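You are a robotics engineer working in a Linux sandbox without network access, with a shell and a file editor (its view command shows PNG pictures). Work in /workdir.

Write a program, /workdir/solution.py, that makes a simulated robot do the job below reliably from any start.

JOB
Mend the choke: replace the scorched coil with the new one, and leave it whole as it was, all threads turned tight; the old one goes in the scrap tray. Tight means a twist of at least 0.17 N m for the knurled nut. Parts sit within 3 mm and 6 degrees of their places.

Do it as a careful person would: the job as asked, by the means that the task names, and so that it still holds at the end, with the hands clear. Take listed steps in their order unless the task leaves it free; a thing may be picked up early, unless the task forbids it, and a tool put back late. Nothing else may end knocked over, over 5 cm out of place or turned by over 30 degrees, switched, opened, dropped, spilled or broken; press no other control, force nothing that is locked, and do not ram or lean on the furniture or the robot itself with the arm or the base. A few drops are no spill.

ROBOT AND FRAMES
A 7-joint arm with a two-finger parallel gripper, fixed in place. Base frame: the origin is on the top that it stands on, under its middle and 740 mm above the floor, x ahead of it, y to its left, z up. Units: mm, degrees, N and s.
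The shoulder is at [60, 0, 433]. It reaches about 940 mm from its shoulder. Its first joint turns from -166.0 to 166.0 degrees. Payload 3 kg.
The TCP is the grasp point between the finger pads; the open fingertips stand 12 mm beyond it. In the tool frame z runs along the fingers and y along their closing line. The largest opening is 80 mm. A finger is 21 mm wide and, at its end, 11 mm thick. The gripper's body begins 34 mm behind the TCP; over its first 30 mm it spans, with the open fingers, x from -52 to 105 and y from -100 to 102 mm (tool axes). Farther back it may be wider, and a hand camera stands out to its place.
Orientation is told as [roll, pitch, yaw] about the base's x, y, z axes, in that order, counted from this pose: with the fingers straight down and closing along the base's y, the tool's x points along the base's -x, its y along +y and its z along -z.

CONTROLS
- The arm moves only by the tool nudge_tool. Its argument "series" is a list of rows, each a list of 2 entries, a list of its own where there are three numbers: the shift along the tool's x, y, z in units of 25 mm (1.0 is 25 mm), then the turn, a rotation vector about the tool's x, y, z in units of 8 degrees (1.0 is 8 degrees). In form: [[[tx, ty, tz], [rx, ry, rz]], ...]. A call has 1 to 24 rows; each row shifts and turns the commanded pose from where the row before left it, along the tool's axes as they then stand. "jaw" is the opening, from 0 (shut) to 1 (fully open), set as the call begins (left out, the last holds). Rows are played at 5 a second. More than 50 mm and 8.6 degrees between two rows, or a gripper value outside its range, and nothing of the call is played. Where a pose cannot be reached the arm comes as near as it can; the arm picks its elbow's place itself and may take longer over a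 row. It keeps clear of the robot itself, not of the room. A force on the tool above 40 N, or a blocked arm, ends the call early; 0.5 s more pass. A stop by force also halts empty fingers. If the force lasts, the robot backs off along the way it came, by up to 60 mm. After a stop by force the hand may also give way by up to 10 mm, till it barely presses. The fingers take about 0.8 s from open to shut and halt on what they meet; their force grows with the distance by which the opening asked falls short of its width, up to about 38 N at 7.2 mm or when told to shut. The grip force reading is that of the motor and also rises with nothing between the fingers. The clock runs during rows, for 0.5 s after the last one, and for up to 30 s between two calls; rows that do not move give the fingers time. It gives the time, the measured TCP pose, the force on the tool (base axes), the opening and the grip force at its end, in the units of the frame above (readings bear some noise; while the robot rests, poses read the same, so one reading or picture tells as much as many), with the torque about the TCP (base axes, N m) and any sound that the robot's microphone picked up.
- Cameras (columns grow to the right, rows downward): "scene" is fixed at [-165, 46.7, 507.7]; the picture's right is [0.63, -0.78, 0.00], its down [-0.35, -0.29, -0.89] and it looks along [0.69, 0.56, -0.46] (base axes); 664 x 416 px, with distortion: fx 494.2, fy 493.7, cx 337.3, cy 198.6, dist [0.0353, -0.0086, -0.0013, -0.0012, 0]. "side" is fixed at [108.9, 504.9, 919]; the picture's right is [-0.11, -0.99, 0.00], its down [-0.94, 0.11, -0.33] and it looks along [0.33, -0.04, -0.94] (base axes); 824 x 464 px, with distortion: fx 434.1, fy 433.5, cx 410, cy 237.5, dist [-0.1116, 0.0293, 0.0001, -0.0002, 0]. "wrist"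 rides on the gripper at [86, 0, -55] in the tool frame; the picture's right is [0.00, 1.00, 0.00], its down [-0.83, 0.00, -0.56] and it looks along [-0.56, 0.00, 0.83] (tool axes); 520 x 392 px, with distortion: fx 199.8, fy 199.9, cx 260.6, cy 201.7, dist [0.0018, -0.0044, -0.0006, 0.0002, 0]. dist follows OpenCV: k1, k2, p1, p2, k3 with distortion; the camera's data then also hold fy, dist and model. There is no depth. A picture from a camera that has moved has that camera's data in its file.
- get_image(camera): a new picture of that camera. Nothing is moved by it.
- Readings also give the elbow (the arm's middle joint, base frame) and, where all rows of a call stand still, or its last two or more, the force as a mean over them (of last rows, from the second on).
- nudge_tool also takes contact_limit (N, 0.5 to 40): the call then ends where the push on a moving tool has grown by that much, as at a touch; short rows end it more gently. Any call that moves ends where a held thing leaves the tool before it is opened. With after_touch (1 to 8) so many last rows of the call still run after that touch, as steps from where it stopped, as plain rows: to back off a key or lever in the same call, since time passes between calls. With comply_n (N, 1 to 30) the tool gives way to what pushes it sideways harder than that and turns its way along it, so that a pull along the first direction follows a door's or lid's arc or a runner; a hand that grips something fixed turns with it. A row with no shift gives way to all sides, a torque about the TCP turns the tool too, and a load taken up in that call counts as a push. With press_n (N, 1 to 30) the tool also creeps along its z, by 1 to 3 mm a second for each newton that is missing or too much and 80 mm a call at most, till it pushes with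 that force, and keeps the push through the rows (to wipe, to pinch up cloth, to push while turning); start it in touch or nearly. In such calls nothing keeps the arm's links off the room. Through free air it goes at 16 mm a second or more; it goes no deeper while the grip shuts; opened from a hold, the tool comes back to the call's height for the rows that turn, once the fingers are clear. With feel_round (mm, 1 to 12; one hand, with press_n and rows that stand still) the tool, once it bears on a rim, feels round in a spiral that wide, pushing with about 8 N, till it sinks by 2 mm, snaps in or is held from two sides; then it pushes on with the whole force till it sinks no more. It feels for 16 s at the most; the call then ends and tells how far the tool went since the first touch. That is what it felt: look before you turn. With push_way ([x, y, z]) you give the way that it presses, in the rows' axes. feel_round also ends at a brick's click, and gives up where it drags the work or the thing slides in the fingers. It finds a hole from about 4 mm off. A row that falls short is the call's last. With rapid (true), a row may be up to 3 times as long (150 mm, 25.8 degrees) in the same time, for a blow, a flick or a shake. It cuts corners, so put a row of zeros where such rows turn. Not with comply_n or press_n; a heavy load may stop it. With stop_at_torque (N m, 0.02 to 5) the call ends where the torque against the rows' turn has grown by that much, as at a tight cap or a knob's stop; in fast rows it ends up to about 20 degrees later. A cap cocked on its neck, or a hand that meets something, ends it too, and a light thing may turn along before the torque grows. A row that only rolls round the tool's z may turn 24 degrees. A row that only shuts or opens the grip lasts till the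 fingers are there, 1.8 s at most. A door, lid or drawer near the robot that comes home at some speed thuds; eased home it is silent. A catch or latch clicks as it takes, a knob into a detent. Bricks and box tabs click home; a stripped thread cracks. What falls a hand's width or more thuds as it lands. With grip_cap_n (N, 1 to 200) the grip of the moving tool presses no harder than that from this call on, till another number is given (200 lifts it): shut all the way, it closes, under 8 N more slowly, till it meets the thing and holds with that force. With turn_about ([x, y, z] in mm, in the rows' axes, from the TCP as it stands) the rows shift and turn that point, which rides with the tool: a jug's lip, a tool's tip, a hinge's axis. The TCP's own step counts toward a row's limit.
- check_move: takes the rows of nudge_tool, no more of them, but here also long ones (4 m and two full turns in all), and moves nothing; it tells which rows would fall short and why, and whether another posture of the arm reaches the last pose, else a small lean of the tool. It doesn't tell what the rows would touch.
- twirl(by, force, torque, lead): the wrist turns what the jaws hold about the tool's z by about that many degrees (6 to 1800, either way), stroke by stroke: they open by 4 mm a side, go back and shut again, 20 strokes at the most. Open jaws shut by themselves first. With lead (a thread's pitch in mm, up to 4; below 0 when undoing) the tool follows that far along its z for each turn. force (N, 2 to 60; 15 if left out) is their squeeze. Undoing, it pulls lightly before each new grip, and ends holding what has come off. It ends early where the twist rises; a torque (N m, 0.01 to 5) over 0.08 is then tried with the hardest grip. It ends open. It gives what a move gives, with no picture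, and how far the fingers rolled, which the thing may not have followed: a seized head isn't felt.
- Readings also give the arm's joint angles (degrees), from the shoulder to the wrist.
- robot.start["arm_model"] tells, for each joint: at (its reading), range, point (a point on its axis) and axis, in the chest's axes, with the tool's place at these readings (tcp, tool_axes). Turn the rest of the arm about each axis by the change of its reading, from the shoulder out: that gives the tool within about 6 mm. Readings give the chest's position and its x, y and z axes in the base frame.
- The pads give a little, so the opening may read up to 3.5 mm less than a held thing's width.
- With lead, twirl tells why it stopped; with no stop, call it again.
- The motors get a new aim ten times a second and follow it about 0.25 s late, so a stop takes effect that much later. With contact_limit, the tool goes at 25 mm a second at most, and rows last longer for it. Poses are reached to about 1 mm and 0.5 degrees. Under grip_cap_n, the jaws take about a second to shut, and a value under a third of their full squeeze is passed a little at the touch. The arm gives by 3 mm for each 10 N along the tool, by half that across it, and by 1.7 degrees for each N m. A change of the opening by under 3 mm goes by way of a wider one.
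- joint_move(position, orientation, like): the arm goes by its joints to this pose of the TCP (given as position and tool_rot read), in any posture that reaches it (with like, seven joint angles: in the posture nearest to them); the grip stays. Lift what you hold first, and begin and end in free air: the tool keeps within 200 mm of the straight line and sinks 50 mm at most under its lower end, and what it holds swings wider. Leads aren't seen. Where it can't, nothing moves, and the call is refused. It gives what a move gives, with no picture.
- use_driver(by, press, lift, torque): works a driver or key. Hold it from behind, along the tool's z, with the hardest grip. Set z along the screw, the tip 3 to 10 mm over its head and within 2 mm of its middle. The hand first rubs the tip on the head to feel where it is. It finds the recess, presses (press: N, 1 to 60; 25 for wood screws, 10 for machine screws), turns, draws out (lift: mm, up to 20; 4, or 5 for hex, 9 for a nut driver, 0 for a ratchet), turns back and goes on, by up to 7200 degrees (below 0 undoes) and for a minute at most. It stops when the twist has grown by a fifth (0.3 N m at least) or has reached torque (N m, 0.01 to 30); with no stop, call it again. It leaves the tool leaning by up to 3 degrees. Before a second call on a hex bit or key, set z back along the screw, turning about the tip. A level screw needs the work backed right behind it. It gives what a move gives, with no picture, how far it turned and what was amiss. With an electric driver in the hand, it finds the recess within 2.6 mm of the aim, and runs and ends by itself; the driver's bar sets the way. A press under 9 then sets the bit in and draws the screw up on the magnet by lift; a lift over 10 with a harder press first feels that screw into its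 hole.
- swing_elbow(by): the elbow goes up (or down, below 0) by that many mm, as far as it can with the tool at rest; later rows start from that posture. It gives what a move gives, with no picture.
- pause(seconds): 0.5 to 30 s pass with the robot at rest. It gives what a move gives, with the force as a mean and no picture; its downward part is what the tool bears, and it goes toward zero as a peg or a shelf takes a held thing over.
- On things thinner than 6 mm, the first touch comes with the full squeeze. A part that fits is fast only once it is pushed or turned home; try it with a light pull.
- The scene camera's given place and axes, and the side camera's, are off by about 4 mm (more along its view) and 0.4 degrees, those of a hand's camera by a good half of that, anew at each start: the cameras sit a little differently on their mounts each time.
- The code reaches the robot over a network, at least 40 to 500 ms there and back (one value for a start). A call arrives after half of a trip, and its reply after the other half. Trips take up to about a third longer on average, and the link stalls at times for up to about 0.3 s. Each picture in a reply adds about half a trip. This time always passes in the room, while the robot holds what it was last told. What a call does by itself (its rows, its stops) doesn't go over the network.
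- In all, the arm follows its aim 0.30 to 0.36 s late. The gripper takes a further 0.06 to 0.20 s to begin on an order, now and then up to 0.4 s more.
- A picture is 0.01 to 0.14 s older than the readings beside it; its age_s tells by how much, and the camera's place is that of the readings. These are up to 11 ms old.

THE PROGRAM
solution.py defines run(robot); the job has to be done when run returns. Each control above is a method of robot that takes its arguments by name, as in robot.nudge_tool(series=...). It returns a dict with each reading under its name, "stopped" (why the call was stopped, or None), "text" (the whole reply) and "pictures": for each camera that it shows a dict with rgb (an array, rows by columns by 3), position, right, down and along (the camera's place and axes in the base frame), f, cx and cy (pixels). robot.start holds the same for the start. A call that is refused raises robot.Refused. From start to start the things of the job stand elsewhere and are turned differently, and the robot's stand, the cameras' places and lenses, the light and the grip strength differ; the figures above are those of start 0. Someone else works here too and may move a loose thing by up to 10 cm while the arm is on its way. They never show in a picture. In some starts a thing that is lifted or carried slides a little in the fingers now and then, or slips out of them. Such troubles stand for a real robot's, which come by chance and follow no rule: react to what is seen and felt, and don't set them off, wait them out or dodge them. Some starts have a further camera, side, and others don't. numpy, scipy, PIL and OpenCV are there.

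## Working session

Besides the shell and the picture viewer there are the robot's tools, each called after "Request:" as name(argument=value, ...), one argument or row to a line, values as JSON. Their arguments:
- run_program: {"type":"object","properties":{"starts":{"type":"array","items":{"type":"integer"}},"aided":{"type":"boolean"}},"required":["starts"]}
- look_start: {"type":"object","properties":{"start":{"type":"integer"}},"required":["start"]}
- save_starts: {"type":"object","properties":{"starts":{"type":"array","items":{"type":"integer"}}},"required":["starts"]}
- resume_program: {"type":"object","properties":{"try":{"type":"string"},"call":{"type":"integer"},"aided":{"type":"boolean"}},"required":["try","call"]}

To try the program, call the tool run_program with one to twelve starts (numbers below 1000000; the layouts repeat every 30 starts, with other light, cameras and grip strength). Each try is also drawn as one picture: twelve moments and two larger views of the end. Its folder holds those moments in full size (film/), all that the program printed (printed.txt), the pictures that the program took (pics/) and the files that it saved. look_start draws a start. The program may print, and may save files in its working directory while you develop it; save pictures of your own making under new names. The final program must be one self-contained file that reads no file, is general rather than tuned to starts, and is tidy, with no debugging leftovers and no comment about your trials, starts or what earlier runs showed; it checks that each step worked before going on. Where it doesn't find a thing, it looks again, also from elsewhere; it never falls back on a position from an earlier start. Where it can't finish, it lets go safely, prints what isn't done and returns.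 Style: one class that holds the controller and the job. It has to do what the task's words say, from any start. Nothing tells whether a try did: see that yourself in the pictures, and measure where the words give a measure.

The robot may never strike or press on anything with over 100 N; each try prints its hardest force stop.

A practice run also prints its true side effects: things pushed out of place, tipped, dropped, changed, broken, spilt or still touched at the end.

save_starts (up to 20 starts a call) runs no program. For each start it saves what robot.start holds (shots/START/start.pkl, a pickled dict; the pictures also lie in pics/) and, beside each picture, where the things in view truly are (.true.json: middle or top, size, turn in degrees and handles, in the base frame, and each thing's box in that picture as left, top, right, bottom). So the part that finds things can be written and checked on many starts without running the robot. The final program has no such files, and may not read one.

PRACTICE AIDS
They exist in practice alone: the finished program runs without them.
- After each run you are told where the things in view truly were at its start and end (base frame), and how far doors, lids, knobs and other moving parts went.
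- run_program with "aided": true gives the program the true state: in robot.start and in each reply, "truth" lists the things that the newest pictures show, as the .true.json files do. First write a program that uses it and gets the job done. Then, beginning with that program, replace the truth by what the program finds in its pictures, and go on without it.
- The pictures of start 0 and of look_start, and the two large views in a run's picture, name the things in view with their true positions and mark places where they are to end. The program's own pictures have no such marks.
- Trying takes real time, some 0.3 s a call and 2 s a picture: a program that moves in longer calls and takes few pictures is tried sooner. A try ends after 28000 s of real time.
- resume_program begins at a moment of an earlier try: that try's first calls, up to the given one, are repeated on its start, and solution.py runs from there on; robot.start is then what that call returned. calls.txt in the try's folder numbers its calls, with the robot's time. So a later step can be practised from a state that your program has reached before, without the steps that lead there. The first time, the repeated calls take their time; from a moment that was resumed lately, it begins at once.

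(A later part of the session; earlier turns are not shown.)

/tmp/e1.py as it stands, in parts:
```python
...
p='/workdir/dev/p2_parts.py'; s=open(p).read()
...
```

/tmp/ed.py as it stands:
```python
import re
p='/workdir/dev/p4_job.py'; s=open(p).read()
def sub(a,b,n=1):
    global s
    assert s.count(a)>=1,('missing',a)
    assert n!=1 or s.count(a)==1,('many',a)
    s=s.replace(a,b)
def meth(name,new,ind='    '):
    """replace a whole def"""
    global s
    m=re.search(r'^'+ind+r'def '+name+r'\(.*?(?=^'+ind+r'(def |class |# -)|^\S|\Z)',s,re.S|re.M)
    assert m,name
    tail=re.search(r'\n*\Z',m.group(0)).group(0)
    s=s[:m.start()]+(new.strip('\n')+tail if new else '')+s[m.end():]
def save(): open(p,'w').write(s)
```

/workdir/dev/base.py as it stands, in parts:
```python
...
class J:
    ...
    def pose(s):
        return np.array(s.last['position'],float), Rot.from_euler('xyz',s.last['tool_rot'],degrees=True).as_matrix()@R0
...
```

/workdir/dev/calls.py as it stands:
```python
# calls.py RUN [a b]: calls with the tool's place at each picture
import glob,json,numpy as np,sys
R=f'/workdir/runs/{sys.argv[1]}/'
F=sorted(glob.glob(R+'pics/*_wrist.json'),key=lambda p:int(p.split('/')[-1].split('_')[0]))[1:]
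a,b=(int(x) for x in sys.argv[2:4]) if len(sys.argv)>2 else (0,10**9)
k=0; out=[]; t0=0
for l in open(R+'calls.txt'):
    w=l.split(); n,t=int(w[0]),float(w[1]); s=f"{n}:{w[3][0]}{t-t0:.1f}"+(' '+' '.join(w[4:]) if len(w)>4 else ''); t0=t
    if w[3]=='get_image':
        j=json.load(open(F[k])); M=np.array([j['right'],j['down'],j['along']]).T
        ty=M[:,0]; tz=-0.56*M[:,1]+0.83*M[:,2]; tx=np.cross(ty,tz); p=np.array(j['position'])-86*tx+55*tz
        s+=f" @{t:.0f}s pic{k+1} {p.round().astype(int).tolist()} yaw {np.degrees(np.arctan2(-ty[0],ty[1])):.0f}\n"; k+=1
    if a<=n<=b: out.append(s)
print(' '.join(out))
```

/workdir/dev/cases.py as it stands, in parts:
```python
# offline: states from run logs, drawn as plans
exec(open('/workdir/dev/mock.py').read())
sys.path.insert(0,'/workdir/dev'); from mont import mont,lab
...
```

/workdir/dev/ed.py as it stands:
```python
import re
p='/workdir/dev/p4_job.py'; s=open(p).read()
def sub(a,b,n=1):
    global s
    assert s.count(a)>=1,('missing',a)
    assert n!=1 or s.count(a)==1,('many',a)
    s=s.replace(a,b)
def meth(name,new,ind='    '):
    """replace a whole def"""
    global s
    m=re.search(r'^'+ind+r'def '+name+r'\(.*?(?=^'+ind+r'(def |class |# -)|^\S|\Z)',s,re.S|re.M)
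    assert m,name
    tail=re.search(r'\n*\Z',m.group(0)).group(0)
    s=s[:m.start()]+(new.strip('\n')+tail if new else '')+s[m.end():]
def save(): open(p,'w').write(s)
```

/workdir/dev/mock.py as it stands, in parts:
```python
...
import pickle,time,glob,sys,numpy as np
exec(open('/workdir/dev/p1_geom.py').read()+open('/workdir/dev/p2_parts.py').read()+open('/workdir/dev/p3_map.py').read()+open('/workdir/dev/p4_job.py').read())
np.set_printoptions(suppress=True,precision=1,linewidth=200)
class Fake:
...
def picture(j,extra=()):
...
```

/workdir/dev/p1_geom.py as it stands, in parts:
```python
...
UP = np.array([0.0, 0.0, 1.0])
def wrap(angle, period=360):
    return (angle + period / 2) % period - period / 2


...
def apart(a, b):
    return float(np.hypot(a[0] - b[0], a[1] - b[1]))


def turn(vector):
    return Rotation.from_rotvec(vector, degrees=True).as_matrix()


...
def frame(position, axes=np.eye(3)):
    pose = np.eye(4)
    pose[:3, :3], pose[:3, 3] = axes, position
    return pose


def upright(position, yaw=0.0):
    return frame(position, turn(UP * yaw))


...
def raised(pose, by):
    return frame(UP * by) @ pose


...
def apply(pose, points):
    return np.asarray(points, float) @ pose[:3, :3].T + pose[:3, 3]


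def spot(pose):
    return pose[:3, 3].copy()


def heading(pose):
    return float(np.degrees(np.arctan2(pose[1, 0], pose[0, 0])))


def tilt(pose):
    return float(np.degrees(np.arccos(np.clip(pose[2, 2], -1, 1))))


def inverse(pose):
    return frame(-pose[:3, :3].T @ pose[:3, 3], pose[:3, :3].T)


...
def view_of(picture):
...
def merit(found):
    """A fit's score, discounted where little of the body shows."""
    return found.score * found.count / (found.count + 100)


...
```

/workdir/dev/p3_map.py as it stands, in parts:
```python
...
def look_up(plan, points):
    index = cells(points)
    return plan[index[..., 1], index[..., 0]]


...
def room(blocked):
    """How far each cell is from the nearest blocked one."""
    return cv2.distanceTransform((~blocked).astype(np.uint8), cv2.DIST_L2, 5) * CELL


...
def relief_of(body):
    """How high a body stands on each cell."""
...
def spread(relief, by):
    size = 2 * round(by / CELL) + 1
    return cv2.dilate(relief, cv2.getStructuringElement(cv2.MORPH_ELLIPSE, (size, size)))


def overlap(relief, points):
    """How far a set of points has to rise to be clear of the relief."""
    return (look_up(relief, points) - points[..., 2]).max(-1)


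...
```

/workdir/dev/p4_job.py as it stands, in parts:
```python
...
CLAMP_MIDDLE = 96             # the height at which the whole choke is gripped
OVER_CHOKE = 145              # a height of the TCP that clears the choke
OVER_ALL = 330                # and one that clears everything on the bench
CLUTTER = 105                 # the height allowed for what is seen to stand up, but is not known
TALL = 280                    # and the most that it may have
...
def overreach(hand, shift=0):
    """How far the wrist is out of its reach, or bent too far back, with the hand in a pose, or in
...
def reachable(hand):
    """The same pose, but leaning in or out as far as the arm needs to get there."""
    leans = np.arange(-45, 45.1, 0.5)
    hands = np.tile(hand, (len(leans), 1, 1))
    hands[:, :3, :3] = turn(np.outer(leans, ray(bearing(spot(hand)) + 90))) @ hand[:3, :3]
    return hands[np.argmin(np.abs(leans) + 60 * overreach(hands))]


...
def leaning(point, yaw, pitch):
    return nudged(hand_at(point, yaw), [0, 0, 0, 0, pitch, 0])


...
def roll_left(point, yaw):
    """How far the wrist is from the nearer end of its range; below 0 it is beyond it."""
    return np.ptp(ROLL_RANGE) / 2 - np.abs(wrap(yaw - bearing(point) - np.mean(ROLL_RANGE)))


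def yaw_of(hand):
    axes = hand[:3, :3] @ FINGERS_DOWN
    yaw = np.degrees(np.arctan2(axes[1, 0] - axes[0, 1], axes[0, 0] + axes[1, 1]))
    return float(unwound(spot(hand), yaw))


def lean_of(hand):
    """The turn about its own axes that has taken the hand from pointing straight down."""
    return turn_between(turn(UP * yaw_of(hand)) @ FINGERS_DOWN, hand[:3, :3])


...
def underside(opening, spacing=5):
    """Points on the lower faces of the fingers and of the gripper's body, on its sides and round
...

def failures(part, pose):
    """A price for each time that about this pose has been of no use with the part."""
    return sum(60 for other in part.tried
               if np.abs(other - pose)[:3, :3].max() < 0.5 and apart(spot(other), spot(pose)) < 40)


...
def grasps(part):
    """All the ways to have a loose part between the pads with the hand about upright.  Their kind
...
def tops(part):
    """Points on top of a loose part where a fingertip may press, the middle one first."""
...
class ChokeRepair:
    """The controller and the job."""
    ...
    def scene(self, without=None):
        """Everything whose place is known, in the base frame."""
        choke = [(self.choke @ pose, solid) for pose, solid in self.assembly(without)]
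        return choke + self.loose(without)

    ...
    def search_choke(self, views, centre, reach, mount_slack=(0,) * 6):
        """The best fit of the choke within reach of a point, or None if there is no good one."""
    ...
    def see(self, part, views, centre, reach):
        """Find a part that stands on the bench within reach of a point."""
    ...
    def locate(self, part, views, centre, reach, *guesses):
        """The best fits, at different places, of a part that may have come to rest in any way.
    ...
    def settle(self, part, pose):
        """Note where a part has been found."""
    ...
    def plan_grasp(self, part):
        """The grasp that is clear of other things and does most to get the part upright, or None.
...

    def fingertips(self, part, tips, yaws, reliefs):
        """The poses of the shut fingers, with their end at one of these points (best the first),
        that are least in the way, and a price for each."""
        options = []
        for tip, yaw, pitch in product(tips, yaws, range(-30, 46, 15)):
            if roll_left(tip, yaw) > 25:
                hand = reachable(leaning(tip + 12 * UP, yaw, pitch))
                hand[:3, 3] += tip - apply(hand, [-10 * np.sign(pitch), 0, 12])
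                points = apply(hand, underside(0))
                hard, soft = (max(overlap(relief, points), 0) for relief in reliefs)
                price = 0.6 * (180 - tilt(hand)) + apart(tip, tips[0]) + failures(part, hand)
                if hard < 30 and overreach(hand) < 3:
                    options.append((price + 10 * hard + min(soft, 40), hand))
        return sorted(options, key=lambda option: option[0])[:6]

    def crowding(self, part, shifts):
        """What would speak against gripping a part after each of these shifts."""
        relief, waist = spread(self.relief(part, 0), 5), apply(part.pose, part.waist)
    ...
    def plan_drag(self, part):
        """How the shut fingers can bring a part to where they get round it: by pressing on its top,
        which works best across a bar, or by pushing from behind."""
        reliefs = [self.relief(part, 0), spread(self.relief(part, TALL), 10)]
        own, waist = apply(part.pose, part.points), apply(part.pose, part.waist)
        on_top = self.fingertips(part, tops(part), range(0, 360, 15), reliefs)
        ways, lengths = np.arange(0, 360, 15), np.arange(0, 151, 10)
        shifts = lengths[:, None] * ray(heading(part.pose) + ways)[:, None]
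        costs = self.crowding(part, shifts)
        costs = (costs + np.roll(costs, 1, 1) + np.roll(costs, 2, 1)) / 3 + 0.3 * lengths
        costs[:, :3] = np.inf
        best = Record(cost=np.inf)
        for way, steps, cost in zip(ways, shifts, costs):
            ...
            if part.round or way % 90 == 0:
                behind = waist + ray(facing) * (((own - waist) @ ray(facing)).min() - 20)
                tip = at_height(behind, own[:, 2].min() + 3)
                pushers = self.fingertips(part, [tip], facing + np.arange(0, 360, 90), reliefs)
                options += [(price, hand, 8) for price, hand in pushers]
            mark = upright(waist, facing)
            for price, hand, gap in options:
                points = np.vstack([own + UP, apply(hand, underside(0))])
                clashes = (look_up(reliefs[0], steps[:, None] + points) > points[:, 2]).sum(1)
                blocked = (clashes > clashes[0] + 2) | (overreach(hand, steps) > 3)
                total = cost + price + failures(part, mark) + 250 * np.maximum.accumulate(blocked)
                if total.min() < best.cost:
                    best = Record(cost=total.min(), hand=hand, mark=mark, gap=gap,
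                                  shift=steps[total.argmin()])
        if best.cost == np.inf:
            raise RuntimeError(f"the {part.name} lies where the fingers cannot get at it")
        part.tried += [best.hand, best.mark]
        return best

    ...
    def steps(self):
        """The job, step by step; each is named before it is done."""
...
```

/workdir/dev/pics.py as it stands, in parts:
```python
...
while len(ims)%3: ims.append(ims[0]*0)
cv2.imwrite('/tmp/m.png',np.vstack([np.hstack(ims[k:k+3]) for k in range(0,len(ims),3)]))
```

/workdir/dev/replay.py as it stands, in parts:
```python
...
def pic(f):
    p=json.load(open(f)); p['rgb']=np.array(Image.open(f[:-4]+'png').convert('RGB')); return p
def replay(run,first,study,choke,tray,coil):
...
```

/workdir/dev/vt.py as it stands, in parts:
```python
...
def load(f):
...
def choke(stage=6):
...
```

```bash
cd /workdir && cat dev/p1_geom.py
```

```text
"""Mend the line choke: take it apart, swap the scorched coil for the new one, build it up again.

Lengths are in mm, angles in degrees, forces in N and twists in N m.  A pose is a 4 x 4 matrix
from a thing's own frame (origin in the middle of its foot, x along it, z up) to the base frame.
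"""
from contextlib import suppress
from functools import cache
from itertools import product
from types import SimpleNamespace as Record

import cv2
import numpy as np
from scipy.ndimage import maximum_filter1d
from scipy.spatial.transform import Rotation

# ------------------------------------------------------------------------------------ geometry

UP = np.array([0.0, 0.0, 1.0])


def wrap(angle, period=360):
    return (angle + period / 2) % period - period / 2


def ray(angle):
    angle = np.radians(angle)
    return np.stack([np.cos(angle), np.sin(angle), np.zeros_like(angle)], axis=-1)


def at_height(point, height):
    return np.array([point[0], point[1], height], float)


def apart(a, b):
    return float(np.hypot(a[0] - b[0], a[1] - b[1]))


def turn(vector):
    return Rotation.from_rotvec(vector, degrees=True).as_matrix()


def turn_between(axes, other):
    return Rotation.from_matrix(axes.T @ other).as_rotvec(degrees=True)


def frame(position, axes=np.eye(3)):
    pose = np.eye(4)
    pose[:3, :3], pose[:3, 3] = axes, position
    return pose


def upright(position, yaw=0.0):
    return frame(position, turn(UP * yaw))


def nudged(pose, step):
    return pose @ frame(step[:3], turn(step[3:]))


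def step_between(pose, other):
    return np.r_[apply(inverse(pose), spot(other)), turn_between(pose[:3, :3], other[:3, :3])]


def raised(pose, by):
    return frame(UP * by) @ pose


def lifted_to(pose, height):
    return raised(pose, height - pose[2, 3])


def pivoted(pose, point, vector):
    """A pose turned about one of its own points, by a rotation vector in its own axes."""
    return pose @ frame(point, turn(vector)) @ frame(-np.asarray(point, float))


def apply(pose, points):
    return np.asarray(points, float) @ pose[:3, :3].T + pose[:3, 3]


def spot(pose):
    return pose[:3, 3].copy()


def heading(pose):
    return float(np.degrees(np.arctan2(pose[1, 0], pose[0, 0])))


def tilt(pose):
    return float(np.degrees(np.arccos(np.clip(pose[2, 2], -1, 1))))


def inverse(pose):
    return frame(-pose[:3, :3].T @ pose[:3, 3], pose[:3, :3].T)


# -------------------------------------------------------------------------------------- shapes

def line(start, end, spacing=3.0):
    """Samples along an edge, each a point followed by the edge's direction."""
    start, end = np.array(start, float), np.array(end, float)
    length = np.linalg.norm(end - start)
    count = max(1, round(length / spacing))
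    points = start + np.outer((np.arange(count) + 0.5) / count, end - start)
    return np.hstack([points, np.tile((end - start) / length, (count, 1))])


def circle(diameter, x, z):
    angles = np.linspace(0, 360, 4 * max(4, round(diameter / 3)), endpoint=False)
    return np.hstack([ray(angles) * diameter / 2 + [x, 0, z], ray(angles + 90)])


def loop(outline, z):
    return np.vstack([line([*a, z], [*b, z]) for a, b in zip(outline, np.roll(outline, -1, 0))])


def rectangle(length, width, corner=0.0):
    """An outline, anticlockwise, with its corners cut off or not."""
    x, y = length / 2, width / 2
    half = [[x, corner - y], [x, y - corner], [x - corner, y], [corner - x, y]]
    half = np.array(half if corner else half[:2])
    return np.vstack([half, -half])


def prism(outline, low, high, edges, round_about=None, hollow=0):
    """A convex solid: the planes that bound it, for hiding things, and its edges."""
    sides = np.roll(outline, -1, 0) - outline
    normals = np.c_[sides[:, 1], -sides[:, 0]] / np.linalg.norm(sides, axis=1)[:, None]
    planes = np.c_[normals, np.zeros(len(normals)), (normals * outline).sum(1)]
    planes = np.vstack([planes, [0, 0, 1, high], [0, 0, -1, -low]])
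    return Record(planes=planes, edges=np.vstack(edges), low=low, high=high, round=round_about,
                  hollow=hollow)


def block(length, width, low, high, corner=0.0, holes=(0, 0), rim=0, hollow=0):
    outline = rectangle(length, width, corner)
    edges = [loop(outline, high), loop(outline, low)]
    offset, diameter = holes
    if diameter:
        edges += [circle(diameter, x, high) for x in (-offset, offset)]
    if rim:
        edges.append(loop(rectangle(length - 2 * rim, width - 2 * rim, corner), high))
    return prism(outline, low, high, edges, hollow=hollow)


def drum(diameter, low, high, x=0.0, bore=0.0):
    outline = ray(np.arange(0, 360, 22.5))[:, :2] * diameter / 2 + [x, 0]
    edges = [circle(diameter, x, high), circle(diameter, x, low)]
    if bore:
        edges += [circle(bore, x, high), circle(bore, x, low)]
    return prism(outline, low, high, edges, (x, diameter / 2))


def flanks(solid, eye):
    """The two upright lines that bound a round solid as seen from the eye."""
    x, radius = solid.round
    distance = apart(eye, (x, 0))
    if distance < radius * 1.2:
        return []
    facing = np.degrees(np.arctan2(eye[1], eye[0] - x))
    spread = np.degrees(np.arccos(radius / distance))
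    feet = ray(facing + np.array([-spread, spread])) * radius + [x, 0, 0]
    return [line(foot + UP * solid.low, foot + UP * solid.high) for foot in feet]


def hidden(points, eye, body):
    """Which points have a solid of the body between them and the eye, all in the body's frame."""
    result = np.zeros(len(points), bool)
    for pose, solid in body:
        normals = solid.planes[:, :3] @ pose[:3, :3].T
        room = solid.planes[:, 3] - 0.4 - (points - pose[:3, 3]) @ normals.T
        rate = (eye - points) @ normals.T
        reach = room / np.where(np.abs(rate) < 1e-9, 1e-9, rate)
        enter = np.where(rate < 0, reach, 0).max(1)
        leave = np.where(rate >= 0, reach, 1).min(1)
        result |= enter < leave
    return result


def outline_from(body, eye, others=()):
    """The edge samples of a body, a list of (pose, solid), that the eye can see."""
    samples = []
    for pose, solid in body:
        own = [solid.edges] + (flanks(solid, apply(inverse(pose), eye)) if solid.round else [])
        own = np.vstack(own)
        samples.append(np.hstack([apply(pose, own[:, :3]), own[:, 3:] @ pose[:3, :3].T]))
    samples = np.vstack(samples)
    return samples[~hidden(samples[:, :3], eye, [*body, *others])]


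def placed(solids, pose=np.eye(4)):
    return [(pose, solid) for solid in solids]


# ------------------------------------------------------------------------------------ pictures

def view_of(picture):
    axes = np.array([picture["right"], picture["down"], picture["along"]], float).T
    rgb = np.asarray(picture["rgb"], np.float32)
    return Record(
        camera=frame(picture["position"], Rotation.from_matrix(axes).as_matrix()),
        image=cv2.GaussianBlur(rgb, (0, 0), 0.6),
        clear=cv2.erode(np.ones(rgb.shape[:2], np.uint8), np.ones((7, 7), np.uint8),
                        borderValue=0),
        focal=np.array([picture["f"], picture.get("fy", picture["f"])]),
        centre=np.array([picture["cx"], picture["cy"]]),
        dist=list(picture.get("dist", [0, 0, 0, 0])),
    )


def pixels(view, local):
    """Pixels of points in the camera's frame; those behind or far beside it fall outside."""
    depth = np.maximum(local[..., 2], 1e-3)
    x, y = np.clip(local[..., 0] / depth, -1.9, 1.9), np.clip(local[..., 1] / depth, -1.9, 1.9)
    k1, k2, p1, p2 = view.dist[:4]
    square = x * x + y * y
    gain = np.maximum(1 + k1 * square + k2 * square * square, 0.8)
    bent = np.stack([x * gain + 2 * p1 * x * y + p2 * (square + 2 * x * x),
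                     y * gain + 2 * p2 * x * y + p1 * (square + 2 * y * y)], axis=-1)
    return np.where(local[..., 2:] > 1, bent * view.focal + view.centre, -99.0)


def project(view, points):
    return pixels(view, apply(inverse(view.camera), points))


def sample(image, where, blend=cv2.INTER_LINEAR, border=cv2.BORDER_REPLICATE):
    if not where.size:
        return np.zeros(where.shape[:-1] + image.shape[2:], image.dtype)
    grid = np.asarray(where, np.float32).reshape(len(where), -1, 2)
    values = cv2.remap(image, grid, None, blend, borderMode=border)
    return values.reshape(where.shape[:-1] + image.shape[2:])


def in_sight(view, where):
    return sample(view.clear, where, cv2.INTER_NEAREST, cv2.BORDER_CONSTANT) > 0


def mask_hand(view, tool, opening):
    """Blank the fingers and the gripper's body in a picture of the wrist camera."""
    gap = opening / 2
    slabs = [((-12, 12), (gap - 1, gap + 15), (-12, 13)), ((-13, 13), (gap, gap + 31), (-36, -10))]
    for xs, ys, zs in slabs:
        for side in (-1, 1):
            corners = apply(tool, [(x, side * y, z) for x in xs for y in ys for z in zs])
            hull = cv2.convexHull(project(view, corners).round().astype(np.int32))
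            cv2.fillConvexPoly(view.clear, hull, 0)
    view.clear[int(project(view, apply(tool, [(0, 0, -26)]))[0, 1]):] = 0


def edges_across(view, where, across, span):
    """The four plainest edges within span pixels across each expected one: how far off they
    lie, and how plain they are from 0 to 1."""
    steps = np.arange(-span - 1, span + 1.01, 0.5)
    along = across[:, ::-1] * [1, -1]
    track = where[:, None] + steps[:, None] * across[:, None]
    profile = sum(sample(view.image, track + shift * along[:, None], cv2.INTER_CUBIC)
                  for shift in (-1, 0, 1)) / 3
    slope = np.linalg.norm(profile[:, 2:] - profile[:, :-2], axis=2)
    before, middle, after = slope[:, :-2], slope[:, 1:-1], slope[:, 2:]
    contrast = (middle / (profile[:, 2:-2].mean(2) + 25)) ** 2
    plain = np.where((middle >= before) & (middle > after), contrast / (contrast + 0.004), 0)
    between = 0.5 * (after - before) / np.maximum(2 * middle - before - after, 1e-6)
    offset = steps[2:-2] + 0.5 * np.clip(between, -0.5, 0.5)
    best = np.argsort(-plain, axis=1)[:, :4]
    return np.take_along_axis(offset, best, 1), np.take_along_axis(plain, best, 1)


def edge_terms(view, camera, body, pose, others, span):
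    """For each edge sample in sight: four offsets, their plainness, and how a step of the body
    (six numbers) or of the camera (six more) would move the sample across its edge."""
    local = inverse(camera) @ pose
    samples = outline_from(body, spot(inverse(local)), [(inverse(pose) @ p, s) for p, s in others])
    points, seen = samples[:, :3], apply(local, samples[:, :3])
    where = pixels(view, seen)
    along = pixels(view, apply(local, points + 0.1 * samples[:, 3:])) - where
    length = np.linalg.norm(along, axis=1)
    keep = (length > 1e-3) & in_sight(view, where)
    if not keep.any():
        return np.zeros((0, 20))
    points, seen, where = points[keep], seen[keep], where[keep]
    across = along[keep, ::-1] * [1, -1] / length[keep, None]
    pull = np.stack([((pixels(view, seen + 0.01 * axis) - where) * across).sum(1) / 0.01
                     for axis in np.eye(3)], axis=1)
    own = pull @ local[:3, :3]
    return np.hstack([*edges_across(view, where, across, span), own,
                      np.radians(np.cross(points, own)), -pull, -np.radians(np.cross(seen, pull))])


def fit(views, body, pose, slack, others=(), mount_slack=(0,) * 6, spans=(8, 4, 2.5)):
    """Lay a body's edges on those in the pictures.  slack says how far each of the six parts of
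    its pose may give, mount_slack the same for the camera's seat.  The score is the share of
    the edges in sight that were found where they belong."""
    scale = np.array([*slack, *mount_slack], float)
    total = np.zeros(12)
    for span in spans:
        terms = np.vstack([edge_terms(view, nudged(view.camera, total[6:]), body,
                                      nudged(pose, total[:6]), others, span) for view in views])
        if len(terms) < 12:
            return Record(pose=pose, mount=np.zeros(6), score=0.0, count=0)
        offset, plain, effect = terms[:, :4], terms[:, 4:8], terms[:, 8:] * scale
        step = np.zeros(12)
        for blur in np.geomspace(span / 2, max(span / 6, 0.6), 12):
            match = plain * np.exp(-0.5 * ((offset - (effect @ step)[:, None]) / blur) ** 2)
            share = match / (match.sum(1, keepdims=True) + 0.3)
            normal = effect.T @ (effect * share.sum(1, keepdims=True)) + np.eye(12)
            drive = effect.T @ (share * offset).sum(1) - total / (scale + 1e-9)
            step = np.linalg.solve(normal, drive)
        total += step * scale
    return Record(pose=nudged(pose, total[:6]), mount=total[6:],
                  score=float(match.max(1).mean()), count=len(terms))


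def merit(found):
    """A fit's score, discounted where little of the body shows."""
    return found.score * found.count / (found.count + 100)


def plan_grid(centre, reach, cell):
    """Points of the table's plane round a centre; rows run along y and columns along x."""
    steps = np.arange(-round(reach / cell), round(reach / cell) + 1) * cell
    x, y = np.meshgrid(centre[0] + steps, centre[1] + steps)
    return np.stack([x, y, np.zeros_like(x)], axis=-1)


def edge_maps(views, grid, ways, tint):
    """How plainly the pictures show an edge of each direction at each point of a level grid.
    Busy areas count for less, and only edges beside a colour that passes the tint's test."""
    maps = np.zeros((len(ways),) + grid.shape[:2], np.float32)
    looks = np.zeros(grid.shape[:2], np.float32)
    for view in views:
        where = project(view, grid)
        flat, seen = sample(view.image, where), in_sight(view, where)
        wanted = seen * cv2.dilate(np.uint8(tint(*flat.transpose(2, 0, 1))), np.ones((3, 3)))
        level = cv2.blur(flat.mean(2), (3, 3)) + 25
        dx, dy = (cv2.Sobel(flat, cv2.CV_32F, *order, scale=1 / 8) / level[..., None]
                  for order in ((1, 0), (0, 1)))
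        xx, xy, yy = (dx * dx).sum(2), (dx * dy).sum(2), (dy * dy).sum(2)
        sight = np.float32(grid - spot(view.camera))
        for index, way in enumerate(np.float32(ways)):
            x, y = (way[i] - way[2] * sight[..., i] / sight[..., 2] for i in (0, 1))
            share = (y * y * xx - 2 * x * y * xy + x * x * yy) / (x * x + y * y + 0.001)
            share = (share / (xx + yy + 0.002)) ** 3
            busy = 0.7 * cv2.blur(share, (15, 15))
            maps[index] += (cv2.GaussianBlur(share, (0, 0), 0.7) - busy) * wanted
        looks += seen
    return maps / (looks + 0.3)


def candidates(views, body, attitudes, centre, reach, cell, count, tint=lambda r, g, b: r >= 0,
               limits=None):
    """The poses within reach of a centre where the edges of a body's upper side show best.  An
    attitude is a pose about the origin and the yaws to try it with.  limits is a plan of the
    least and the greatest height of the body's foot; without it, the body stands on the bench."""
    outlines = []
    for rest, yaws in attitudes:
        samples = outline_from([(rest @ pose, solid) for pose, solid in body], UP * 1e5)
        samples = samples[np.abs(samples[:, 5]) < 0.8]
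        samples = samples[::1 + len(samples) // 80]
        for spin in (upright(UP * 0, yaw) for yaw in yaws):
            outlines.append((spin @ rest, apply(spin, samples[:, :3]), apply(spin, samples[:, 3:])))
    ways = ray(np.arange(0, 180, 22.5))
    if any(np.abs(tangents[:, 2]).max() > 0.4 for _, _, tangents in outlines):
        ways = np.vstack([ways, 0.8 * ray(np.arange(0, 360, 30)) + 0.6 * UP])
    rim = int(max(np.abs(points[:, :2]).max() for _, points, _ in outlines) / cell) + 2
    grid = plan_grid(centre, reach + rim * cell, cell)
    inner = grid[rim:-rim, rim:-rim]
    maps_at = cache(lambda level: edge_maps(views, grid + UP * level * cell, ways, tint))
    span = np.zeros(inner.shape[:2] + (2,)) if limits is None else look_up(limits, inner)
    found = []
    for height in range(0, int(span.max()) + 1, 5):
        allowed = (span[..., 0] <= height) & (height <= span[..., 1])
        left, top, columns, rows = cv2.boundingRect(allowed.astype(np.uint8))
        if not rows:
            continue
        blank = np.where(allowed, 0, np.float32(-np.inf))[top:top + rows, left:left + columns]
        corner = [rim + left, rim + top, 0]
        for rest, points, tangents in outlines:
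            score = blank.copy()
            shifts = ((points + UP * height) / cell).round().astype(int) + corner
            for (x, y, z), way in zip(shifts.tolist(), np.abs(tangents @ ways.T).argmax(1)):
                score += maps_at(z)[way, y:y + rows, x:x + columns]
            for _ in range(max(3, count // len(outlines))):
                _, best, _, (x, y) = cv2.minMaxLoc(score)
                foot = inner[top + y, left + x] + UP * height
                found.append((best / len(points), frame(foot) @ rest))
                cv2.circle(score, (x, y), int(12 / cell), -np.inf, -1)
    poses = []
    for score, pose in sorted(found, key=lambda entry: -entry[0])[:2000]:
        if len(poses) < count and score > 0 and all(
                np.linalg.norm(spot(pose) - spot(other)) > 12 or pose[:3, 2] @ other[:3, 2] < 0.85
                for other in poses):
            poses.append(pose)
    return poses


def colour_at(views, points):
    """The middling colour of these points, over the pictures that show them."""
    colours = [sample(v.image, where)[in_sight(v, where)]
               for v in views for where in [project(v, points)]]
    colours = np.vstack(colours)
    return np.median(colours, axis=0) if len(colours) else np.zeros(3)
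```

```bash
cd /workdir && mkdir -p dev/old10 && cp dev/p*.py dev/old10/ && python3 dev/calls.py 052_start97 0 28 && cat > dev/r97.py <<'E'
exec(open('/workdir/dev/replay.py').read())
def state97():
    R='/workdir/runs/052_start97/pics/'
    F=sorted(glob.glob(R+'*_wrist.json'),key=lambda p:int(p.split('/')[-1].split('_')[0]))
    st=pickle.load(open('/workdir/shots/7/start.pkl','rb')); j=ChokeRepair(Fake(st))
    S=[view_of(pic(F[i])) for i in (1,2,3,4)]
    f=j.search_choke(S,np.array([600,-50,0.]),400); j.choke=f.pose
    j.see(j.tray,S,np.array([400,-50,0.]),450); j.see(j.new_coil,S,np.array([400,-50,0.]),450)
    return j.choke,j.tray.pose,j.new_coil.pose
if __name__=='__main__':
    pickle.dump(state97(),open('/tmp/s97.pkl','wb')); print([(spot(p),heading(p)) for p in pickle.load(open('/tmp/s97.pkl','rb'))])
E
python3 dev/r97.py
```

```text
1:n1.1 2:j3.4 3:n1.3 4:g0.4 @6s pic1 [370, -268, 391] yaw -131
 5:n2.2 6:n1.3 7:g0.4 @10s pic2 [371, -268, 391] yaw -41
 8:n2.0 9:n1.3 10:g0.4 @14s pic3 [370, -267, 391] yaw 49
 11:n2.1 12:n1.2 13:g0.5 @18s pic4 [370, -267, 391] yaw 139
 14:n18.3 15:g0.4 @36s pic5 [668, -38, 332] yaw 139
 16:n5.2 17:g0.4 @42s pic6 [668, -37, 176] yaw 131
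 18:n2.0 19:n1.3 20:g0.4 @46s pic7 [670, -37, 176] yaw 40
 21:n2.2 22:n1.3 23:g0.4 @50s pic8 [670, -38, 176] yaw -50
 24:n7.5 25:n2.3 26:g0.4 @60s pic9 [591, -104, 161] yaw -109
 27:n4.5 28:n1.8
[(array([671.3, -36.7,   0. ]), 39.12290171852154), (array([ 204.7, -132.6,    0. ]), 16.718914746265543), (array([379.5,  55.7,   0. ]), 0.0)]
```

```bash
cd /workdir && cat > dev/r97b.py <<'E'
__name__='x'
exec(open('/workdir/dev/r97.py').read())
ch,tr,co=pickle.load(open('/tmp/s97.pkl','rb'))
j,V=replay('052_start97',[1,2,3,4,5,6,7,8],[6,7,8],ch,tr,co)
nut=j.nuts[0]; nut.place='lost'; nut.pose=upright([560,-60,100.]); nut.off=0
vs=[V(i) for i in (14,15,16,17)]
put(j,vs[-1].tool)
F=j.locate(nut,vs,np.array([580,-78,0.]),30)
for f in F: print(round(merit(f),2),spot(f.pose),tilt(f.pose),apply(inverse(j.choke),spot(f.pose)))
j.settle(nut,F[0].pose); print(nut.place)
pickle.dump((j.choke,j.bench,j.free,nut.pose,tr,co),open('/tmp/s97b.pkl','wb'))
t=time.time(); g=j.plan_grasp(nut); print('grasp',g and (g.kind,g.price),time.time()-t)
t=time.time(); d=j.plan_drag(nut); print('drag',d.cost,d.gap,apply(inverse(j.choke),spot(d.hand)),lean_of(d.hand),j.choke[:3,:3].T@d.shift,time.time()-t)
cv2.imwrite('/tmp/m.png',cv2.resize(picture(j),None,fx=2,fy=2,interpolation=0))
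relief=j.relief(nut,0)
rows=[]
for grasp in grasps(nut):
    points=apply(grasp.hand,underside(round(grasp.width)+14)); lift=max(overlap(relief,points)+1.5,0)
    rows.append((round(lift-grasp.leeway,1),grasp.kind,round(grasp.price),lean_of(grasp.hand),round(wrap(yaw_of(grasp.hand)-heading(j.choke))),round(float(overreach(grasp.hand)))))
for r in sorted(rows,key=lambda r:r[0])[:15]: print(r)
E
python3 dev/r97b.py
```

```text
0.53 [579.8 -80.   27.2] 178.81871546408175 [-95.4  26.1  27.2]
astray
grasp None 0.7849719524383545
drag 317.8512337710355 8 [-104.2   52.2   25.9] [  2.9 -23.    0. ] [  47.  -131.9    0. ] 6.521523952484131
(np.float64(75.9), 'square', 44, array([ 1.1, 14.6, -0. ]), -71, 0)
(np.float64(75.9), 'square', 44, array([ -1.1, -14.6,   0. ]), 109, 0)
(np.float64(76.3), 'rough', 205, array([ 0., 15., -0.]), -85, 0)
(np.float64(76.3), 'rough', 205, array([ 0., 15., -0.]), -70, 0)
(np.float64(76.3), 'rough', 205, array([ -0., -15.,  -0.]), 95, 0)
(np.float64(76.3), 'rough', 205, array([ -0., -15.,  -0.]), 110, 0)
(np.float64(76.6), 'square', 44, array([ 1. , 14.4,  0. ]), -86, 0)
(np.float64(76.6), 'square', 44, array([ -1. , -14.4,   0. ]), 94, 0)
(np.float64(77.3), 'square', 49, array([ 1.2, 29.6,  0. ]), -71, 0)
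(np.float64(77.3), 'square', 49, array([ -1.2, -29.6,   0. ]), 109, 0)
(np.float64(77.7), 'rough', 209, array([ 0., 30., -0.]), -85, 0)
(np.float64(77.7), 'rough', 209, array([ 0., 30., -0.]), -70, 0)
(np.float64(77.7), 'rough', 209, array([ -0., -30.,  -0.]), 95, 0)
(np.float64(77.7), 'rough', 209, array([ -0., -30.,  -0.]), 110, 0)
(np.float64(77.9), 'square', 49, array([ 1. , 29.4, -0. ]), -86, 0)
```

View /tmp/m.png

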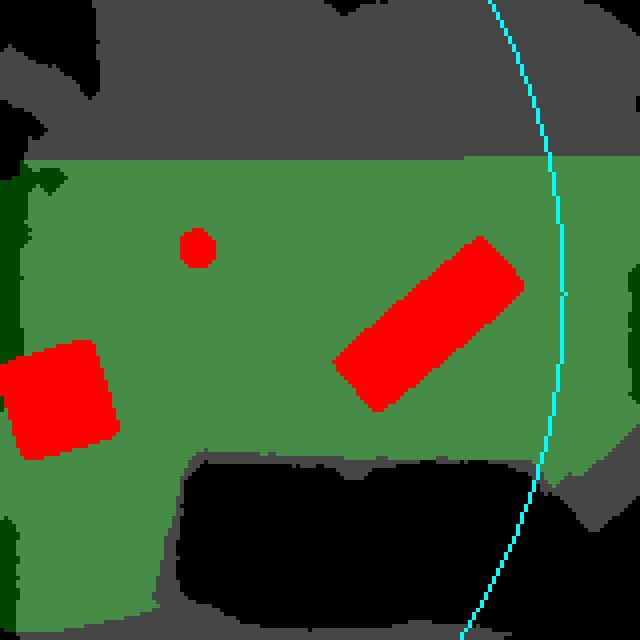

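```bash
cd /workdir && cat > /tmp/e1.py <<'E'
exec(open('/workdir/dev/ed.py').read())
sub('''OVER_CHOKE = 145 ''','''UNDER_CLAMP = 80              # a height up to which there is room under that bar's ends
OVER_CHOKE = 145 ''')
sub('''def yaw_of(hand):''','''def drawn_back(hand, by):
    return hand @ frame(-by * UP)


def yaw_of(hand):''')
sub('''def failures(part, pose):''','''def intrusion(reliefs, points):
    """How deep each point is in something, given the reliefs without and with the clamp bar."""
    under, whole = (look_up(relief, points) for relief in reliefs[:2])
    return np.where(points[..., 2] < UNDER_CLAMP, under, whole) - points[..., 2]


def failures(part, pose):''')
meth('relief','''
    def relief(self, without=None, rim=CLUTTER, below=np.inf):
        """The known things that begin below a height, and the unknown ones, which rise steeply
        from the height of their rims."""
        known = [(pose, solid) for pose, solid in self.scene(without) if pose[2, 3] < below]
        return np.maximum(relief_of(known), np.clip(2 * room(self.free), rim, TALL) * ~self.free)
''')
meth('fingertips','''
    def fingertips(self, part, tips, yaws, reliefs):
        """The poses of the shut fingers, with their end at one of these points (best the first),
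        that are least in the way as they come in along their length, and a price for each."""
        options = []
        for tip, yaw, pitch in product(tips, yaws, range(-30, 46, 15)):
            if roll_left(tip, yaw) > 25:
                hand = reachable(leaning(tip + 12 * UP, yaw, pitch))
                hand[:3, 3] += tip - apply(hand, [-10 * np.sign(pitch), 0, 12])
                points, outside = (apply(drawn_back(hand, by), underside(0)) for by in (0, 40))
                hard = max(intrusion(reliefs, points).max(), overlap(reliefs[1], outside), 0)
                soft = np.clip(overlap(reliefs[2], points), 0, 40)
                price = 0.6 * (180 - tilt(hand)) + apart(tip, tips[0]) + failures(part, hand)
                if hard < 30 and overreach(hand) < 3:
                    options.append((price + 10 * hard + soft, hand))
        return sorted(options, key=lambda option: option[0])[:6]
''')
sub('''        reliefs = [self.relief(part, 0), spread(self.relief(part, TALL), 10)]
        own, waist''','''        reliefs = [self.relief(part, 0, UNDER_CLAMP + 5), self.relief(part, 0),
                   spread(self.relief(part, TALL), 10)]
        own, waist''')
sub('''                clashes = (look_up(reliefs[0], steps[:, None] + points) > points[:, 2]).sum(1)
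                blocked = (clashes > clashes[0] + 2) | (overreach(hand, steps) > 3)
                total = cost + price + failures(part, mark) + 250 * np.maximum.accumulate(blocked)
''','''                clashes = (intrusion(reliefs, steps[:, None] + points) > 0).sum(1)
                blocked = (clashes > clashes[0] + 2) | (overreach(hand, steps) > 3)
                risk = np.maximum.accumulate(blocked * (250 + 2 * (clashes - clashes[0]).clip(0)))
                total = cost + price + failures(part, mark) + risk
''')
save()
E
python3 /tmp/e1.py && cat > dev/plate.py <<'E'
# offline: what is planned for a nut that lies on the base plate
__name__='x'
exec(open('/workdir/dev/mock.py').read().replace('/workdir/dev/p4_job.py',sys.argv[1]) if (sys:=__import__('sys')) else '')
ch,bench,free,npose,tr,co=pickle.load(open('/tmp/s97b.pkl','rb'))
st=pickle.load(open('/workdir/shots/7/start.pkl','rb'))
for x,y,kind in eval(sys.argv[2]):
    j=ChokeRepair(Fake(st)); j.choke,j.bench,j.free=ch,bench,free; j.tray.pose,j.new_coil.pose=tr,co; j.tray.place=j.new_coil.place='bench'
    nut=j.nuts[int(x>0)]; nut.place='astray'
    P=frame([x,y,0],turn([0,{'up':0,'down':180,'side':90}[kind],0]))@frame(-nut.waist); P=raised(P,9-apply(P,nut.points)[:,2].min()); nut.pose=ch@P
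    t=time.time(); g=j.plan_grasp(nut)
    if g: print(x,y,kind,'grasp',g.kind,round(g.price),lean_of(g.hand)); continue
    try:
        d=j.plan_drag(nut); print(x,y,kind,'push' if d.gap else 'top',round(d.cost),apply(inverse(ch),spot(d.hand)),'lean',lean_of(d.hand),'yaw',round(wrap(yaw_of(d.hand)-heading(ch))),'shift',ch[:3,:3].T@d.shift,'%.0fs'%(time.time()-t),flush=True)
    except RuntimeError as e: print(x,y,kind,e)
E
C="[(-95,26,'down'),(-95,26,'up'),(-95,26,'side'),(-89,15,'down'),(-105,22,'up'),(-80,30,'down'),(-30,28,'down'),(-95,-26,'down'),(95,26,'down'),(95,-26,'down'),(110,30,'up'),(60,34,'side')]"
python3 dev/plate.py /workdir/dev/old10/p4_job.py "$C" > /tmp/a.txt 2>&1 & python3 dev/plate.py /workdir/dev/p4_job.py "$C" > /tmp/b.txt 2>&1; wait; cat /tmp/a.txt; echo; cat /tmp/b.txt
```

```text
-95 26 down push 319 [-101.5   53.2   27.1] lean [  2.9 -24.7   0. ] yaw -74 shift [  33.6 -125.6    0. ] 7s
-95 26 up top 151 [-91.6  34.4  44.5] lean [-6.1 37.3 -0. ] yaw 97 shift [  0. 100.   0.] 8s
-95 26 side push 316 [-101.8   54.4   27.1] lean [  2.9 -24.7   0. ] yaw -74 shift [  33.6 -125.6    0. ] 5s
-89 15 down push 463 [-94.5  43.8  27.2] lean [-8.3 29.1 -0. ] yaw 108 shift [  31.1 -115.9    0. ] 7s
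-105 22 up push 308 [-111.5   49.1   27. ] lean [  3.  -24.2   0. ] yaw -74 shift [  33.6 -125.6    0. ] 8s
-80 30 down push 310 [-85.5  59.   27.2] lean [-8.6 29.8  0. ] yaw 108 shift [  36.2 -135.2    0. ] 7s
-30 28 down push 300 [-30.   57.4  27.4] lean [  0. -30.   0.] yaw -90 shift [  -0. -130.    0.] 7s
-95 -26 down push 336 [-102.6  -54.4   27.4] lean [ 0. 30. -0.] yaw -105 shift [ 38.8 144.9   0. ] 7s
95 26 down push 292 [95.  55.4 27.4] lean [ -0. -30.  -0.] yaw -90 shift [  -0. -150.    0.] 5s
95 -26 down push 305 [ 93.3 -53.9  27. ] lean [  6.5 -24.2  -0. ] yaw 92 shift [ -0. 150.   0.] 6s
110 30 up grasp square 78 [ 0. 45. -0.]
60 34 side top 285 [64.8 38.9 48. ] lean [-0. 45.  0.] yaw 80 shift [  0. 100.   0.] 5s

-95 26 down top 185 [-94.8  28.6  44.4] lean [ -0. -30.  -0.] yaw -85 shift [25.9 96.6  0. ] 9s
-95 26 up top 148 [-93.   32.2  44.4] lean [ -0. -30.  -0.] yaw -85 shift [  0. 100.   0.] 9s
-95 26 side top 186 [-97.8  27.1  48.4] lean [-6.3 36.7 -0. ] yaw 97 shift [  0. 100.   0.] 7s
-89 15 down push 903 [-88.1  47.5  27.6] lean [-3.7 41.3  0. ] yaw 91 shift [ -0. -30.   0.] 8s
-105 22 up top 151 [-101.5   30.1   44.5] lean [-6.6 36.3  0. ] yaw 97 shift [  0. 100.   0.] 9s
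-80 30 down top 318 [-79.7  36.6  44.6] lean [-0. 45.  0.] yaw 80 shift [  0. 100.   0.] 9s
-30 28 down push 916 [-30.   61.5  27.6] lean [ 0. 45. -0.] yaw 90 shift [ -0. -30.   0.] 8s
-95 -26 down top 216 [-94.5 -28.6  44.4] lean [-0. 30.  0.] yaw -100 shift [ 91.9 -91.9   0. ] 10s
95 26 down top 185 [95.9 27.1 44.6] lean [ 0. 45. -0.] yaw 50 shift [23.3 86.9  0. ] 8s
95 -26 down top 217 [ 91.6 -29.7  44.2] lean [-12.6  32.3  -0. ] yaw -81 shift [-49.5 -49.5   0. ] 7s
110 30 up grasp square 78 [ 0. 45. -0.]
60 34 side top 285 [64.8 38.9 48. ] lean [-0. 45.  0.] yaw 80 shift [  0. 100.   0.] 7s
```

```bash
cd /workdir && cat > /tmp/d1.py <<'E'
import sys
__name__='x'
exec(open('/workdir/dev/mock.py').read())
ch,bench,free,npose,tr,co=pickle.load(open('/tmp/s97b.pkl','rb'))
st=pickle.load(open('/workdir/shots/7/start.pkl','rb'))
for x,y,kind in [(-30,28,'down'),(-89,15,'down'),(-80,30,'down')]:
    j=ChokeRepair(Fake(st)); j.choke,j.bench,j.free=ch,bench,free; j.tray.pose,j.new_coil.pose=tr,co; j.tray.place=j.new_coil.place='bench'
    nut=part=j.nuts[int(x>0)]; nut.place='astray'
    P=frame([x,y,0],turn([0,{'up':0,'down':180,'side':90}[kind],0]))@frame(-nut.waist); P=raised(P,9-apply(P,nut.points)[:,2].min()); nut.pose=ch@P
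    reliefs = [j.relief(part, 0, UNDER_CLAMP + 5), j.relief(part, 0), spread(j.relief(part, TALL), 10)]
    print(x,y,apply(inverse(ch),tops(nut)))
    for tip in tops(nut)[[0,3,4]]:
      for yaw,pitch in ((90,45),(90,30),(-90,-30)):
        hand = reachable(leaning(tip + 12 * UP, yaw+heading(ch), pitch))
        hand[:3, 3] += tip - apply(hand, [-10 * np.sign(pitch), 0, 12])
        points, outside = (apply(drawn_back(hand, by), underside(0)) for by in (0, 40))
        d=intrusion(reliefs, points); k=d.argmax()
        print('  ',apply(inverse(ch),tip),yaw,pitch,lean_of(hand),'in %.0f'%d.max(),underside(0)[k],apply(inverse(ch),points[k]),'out %.0f'%overlap(reliefs[1], outside),'roll %.0f'%roll_left(tip,yaw+heading(ch)),'%.0f'%overreach(hand))
E
python3 /tmp/d1.py
```

```text
-30 28 [[-30.   28.   29. ]
 [-35.2  28.   29. ]
 [-30.   33.2  29. ]
 [-24.8  28.   29. ]
 [-30.   22.8  29. ]
 [-32.6  28.   29. ]
 [-29.   30.4  29. ]
 [-28.1  26.1  29. ]
 [-32.4  27.   29. ]]
   [-30.  28.  29.] 90 45 [ 0. 45. -0.] in 48 [10. -0. 12.] [-30.   13.9  43.1] out -56 roll 68 0
   [-30.  28.  29.] 90 30 [ 0. 30. -0.] in 54 [ 5.  -3.7 12. ] [-26.3  15.   36.5] out -47 roll 68 0
   [-30.  28.  29.] -90 -30 [ -0. -30.  -0.] in 54 [-5.  -3.7 12. ] [-33.7  15.   36.5] out -56 roll 52 0
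   [-24.8  28.   29. ] 90 45 [ 0. 45. -0.] in 51 [  5. -11.  12.] [-13.8  17.4  39.6] out -57 roll 68 0
   [-24.8  28.   29. ] 90 30 [ 0. 30. -0.] in 54 [ 5. -0. 12.] [-24.8  15.   36.5] out -47 roll 68 0
   [-24.8  28.   29. ] -90 -30 [ -0. -30.  -0.] in 54 [-5. -0. 12.] [-24.8  15.   36.5] out -56 roll 52 0
   [-30.   22.8  29. ] 90 45 [ 0. 45. -0.] in 55 [ 0.  -3.7 12. ] [-26.3  15.7  36.1] out -53 roll 68 0
   [-30.   22.8  29. ] 90 30 [-0. 30.  0.] in 57 [ 0.  -3.7 12. ] [-26.3  14.1  34. ] out -42 roll 68 0
   [-30.   22.8  29. ] -90 -30 [ -0. -30.  -0.] in 57 [ 0.  -3.7 12. ] [-33.7  14.1  34. ] out -43 roll 52 0Traceback (most recent call last):
  File "/tmp/d1.py", line 7, in <module>
    j=ChokeRepair(Fake(st)); j.choke,j.bench,j.free=ch,bench,free; j.tray.pose,j.new_coil.pose=tr,co; j.tray.place=j.new_coil.place='bench'
  File "<string>", line 842, in __init__
  File "<string>", line 442, in nut_on
TypeError: 'types.SimpleNamespace' object is not callable
```

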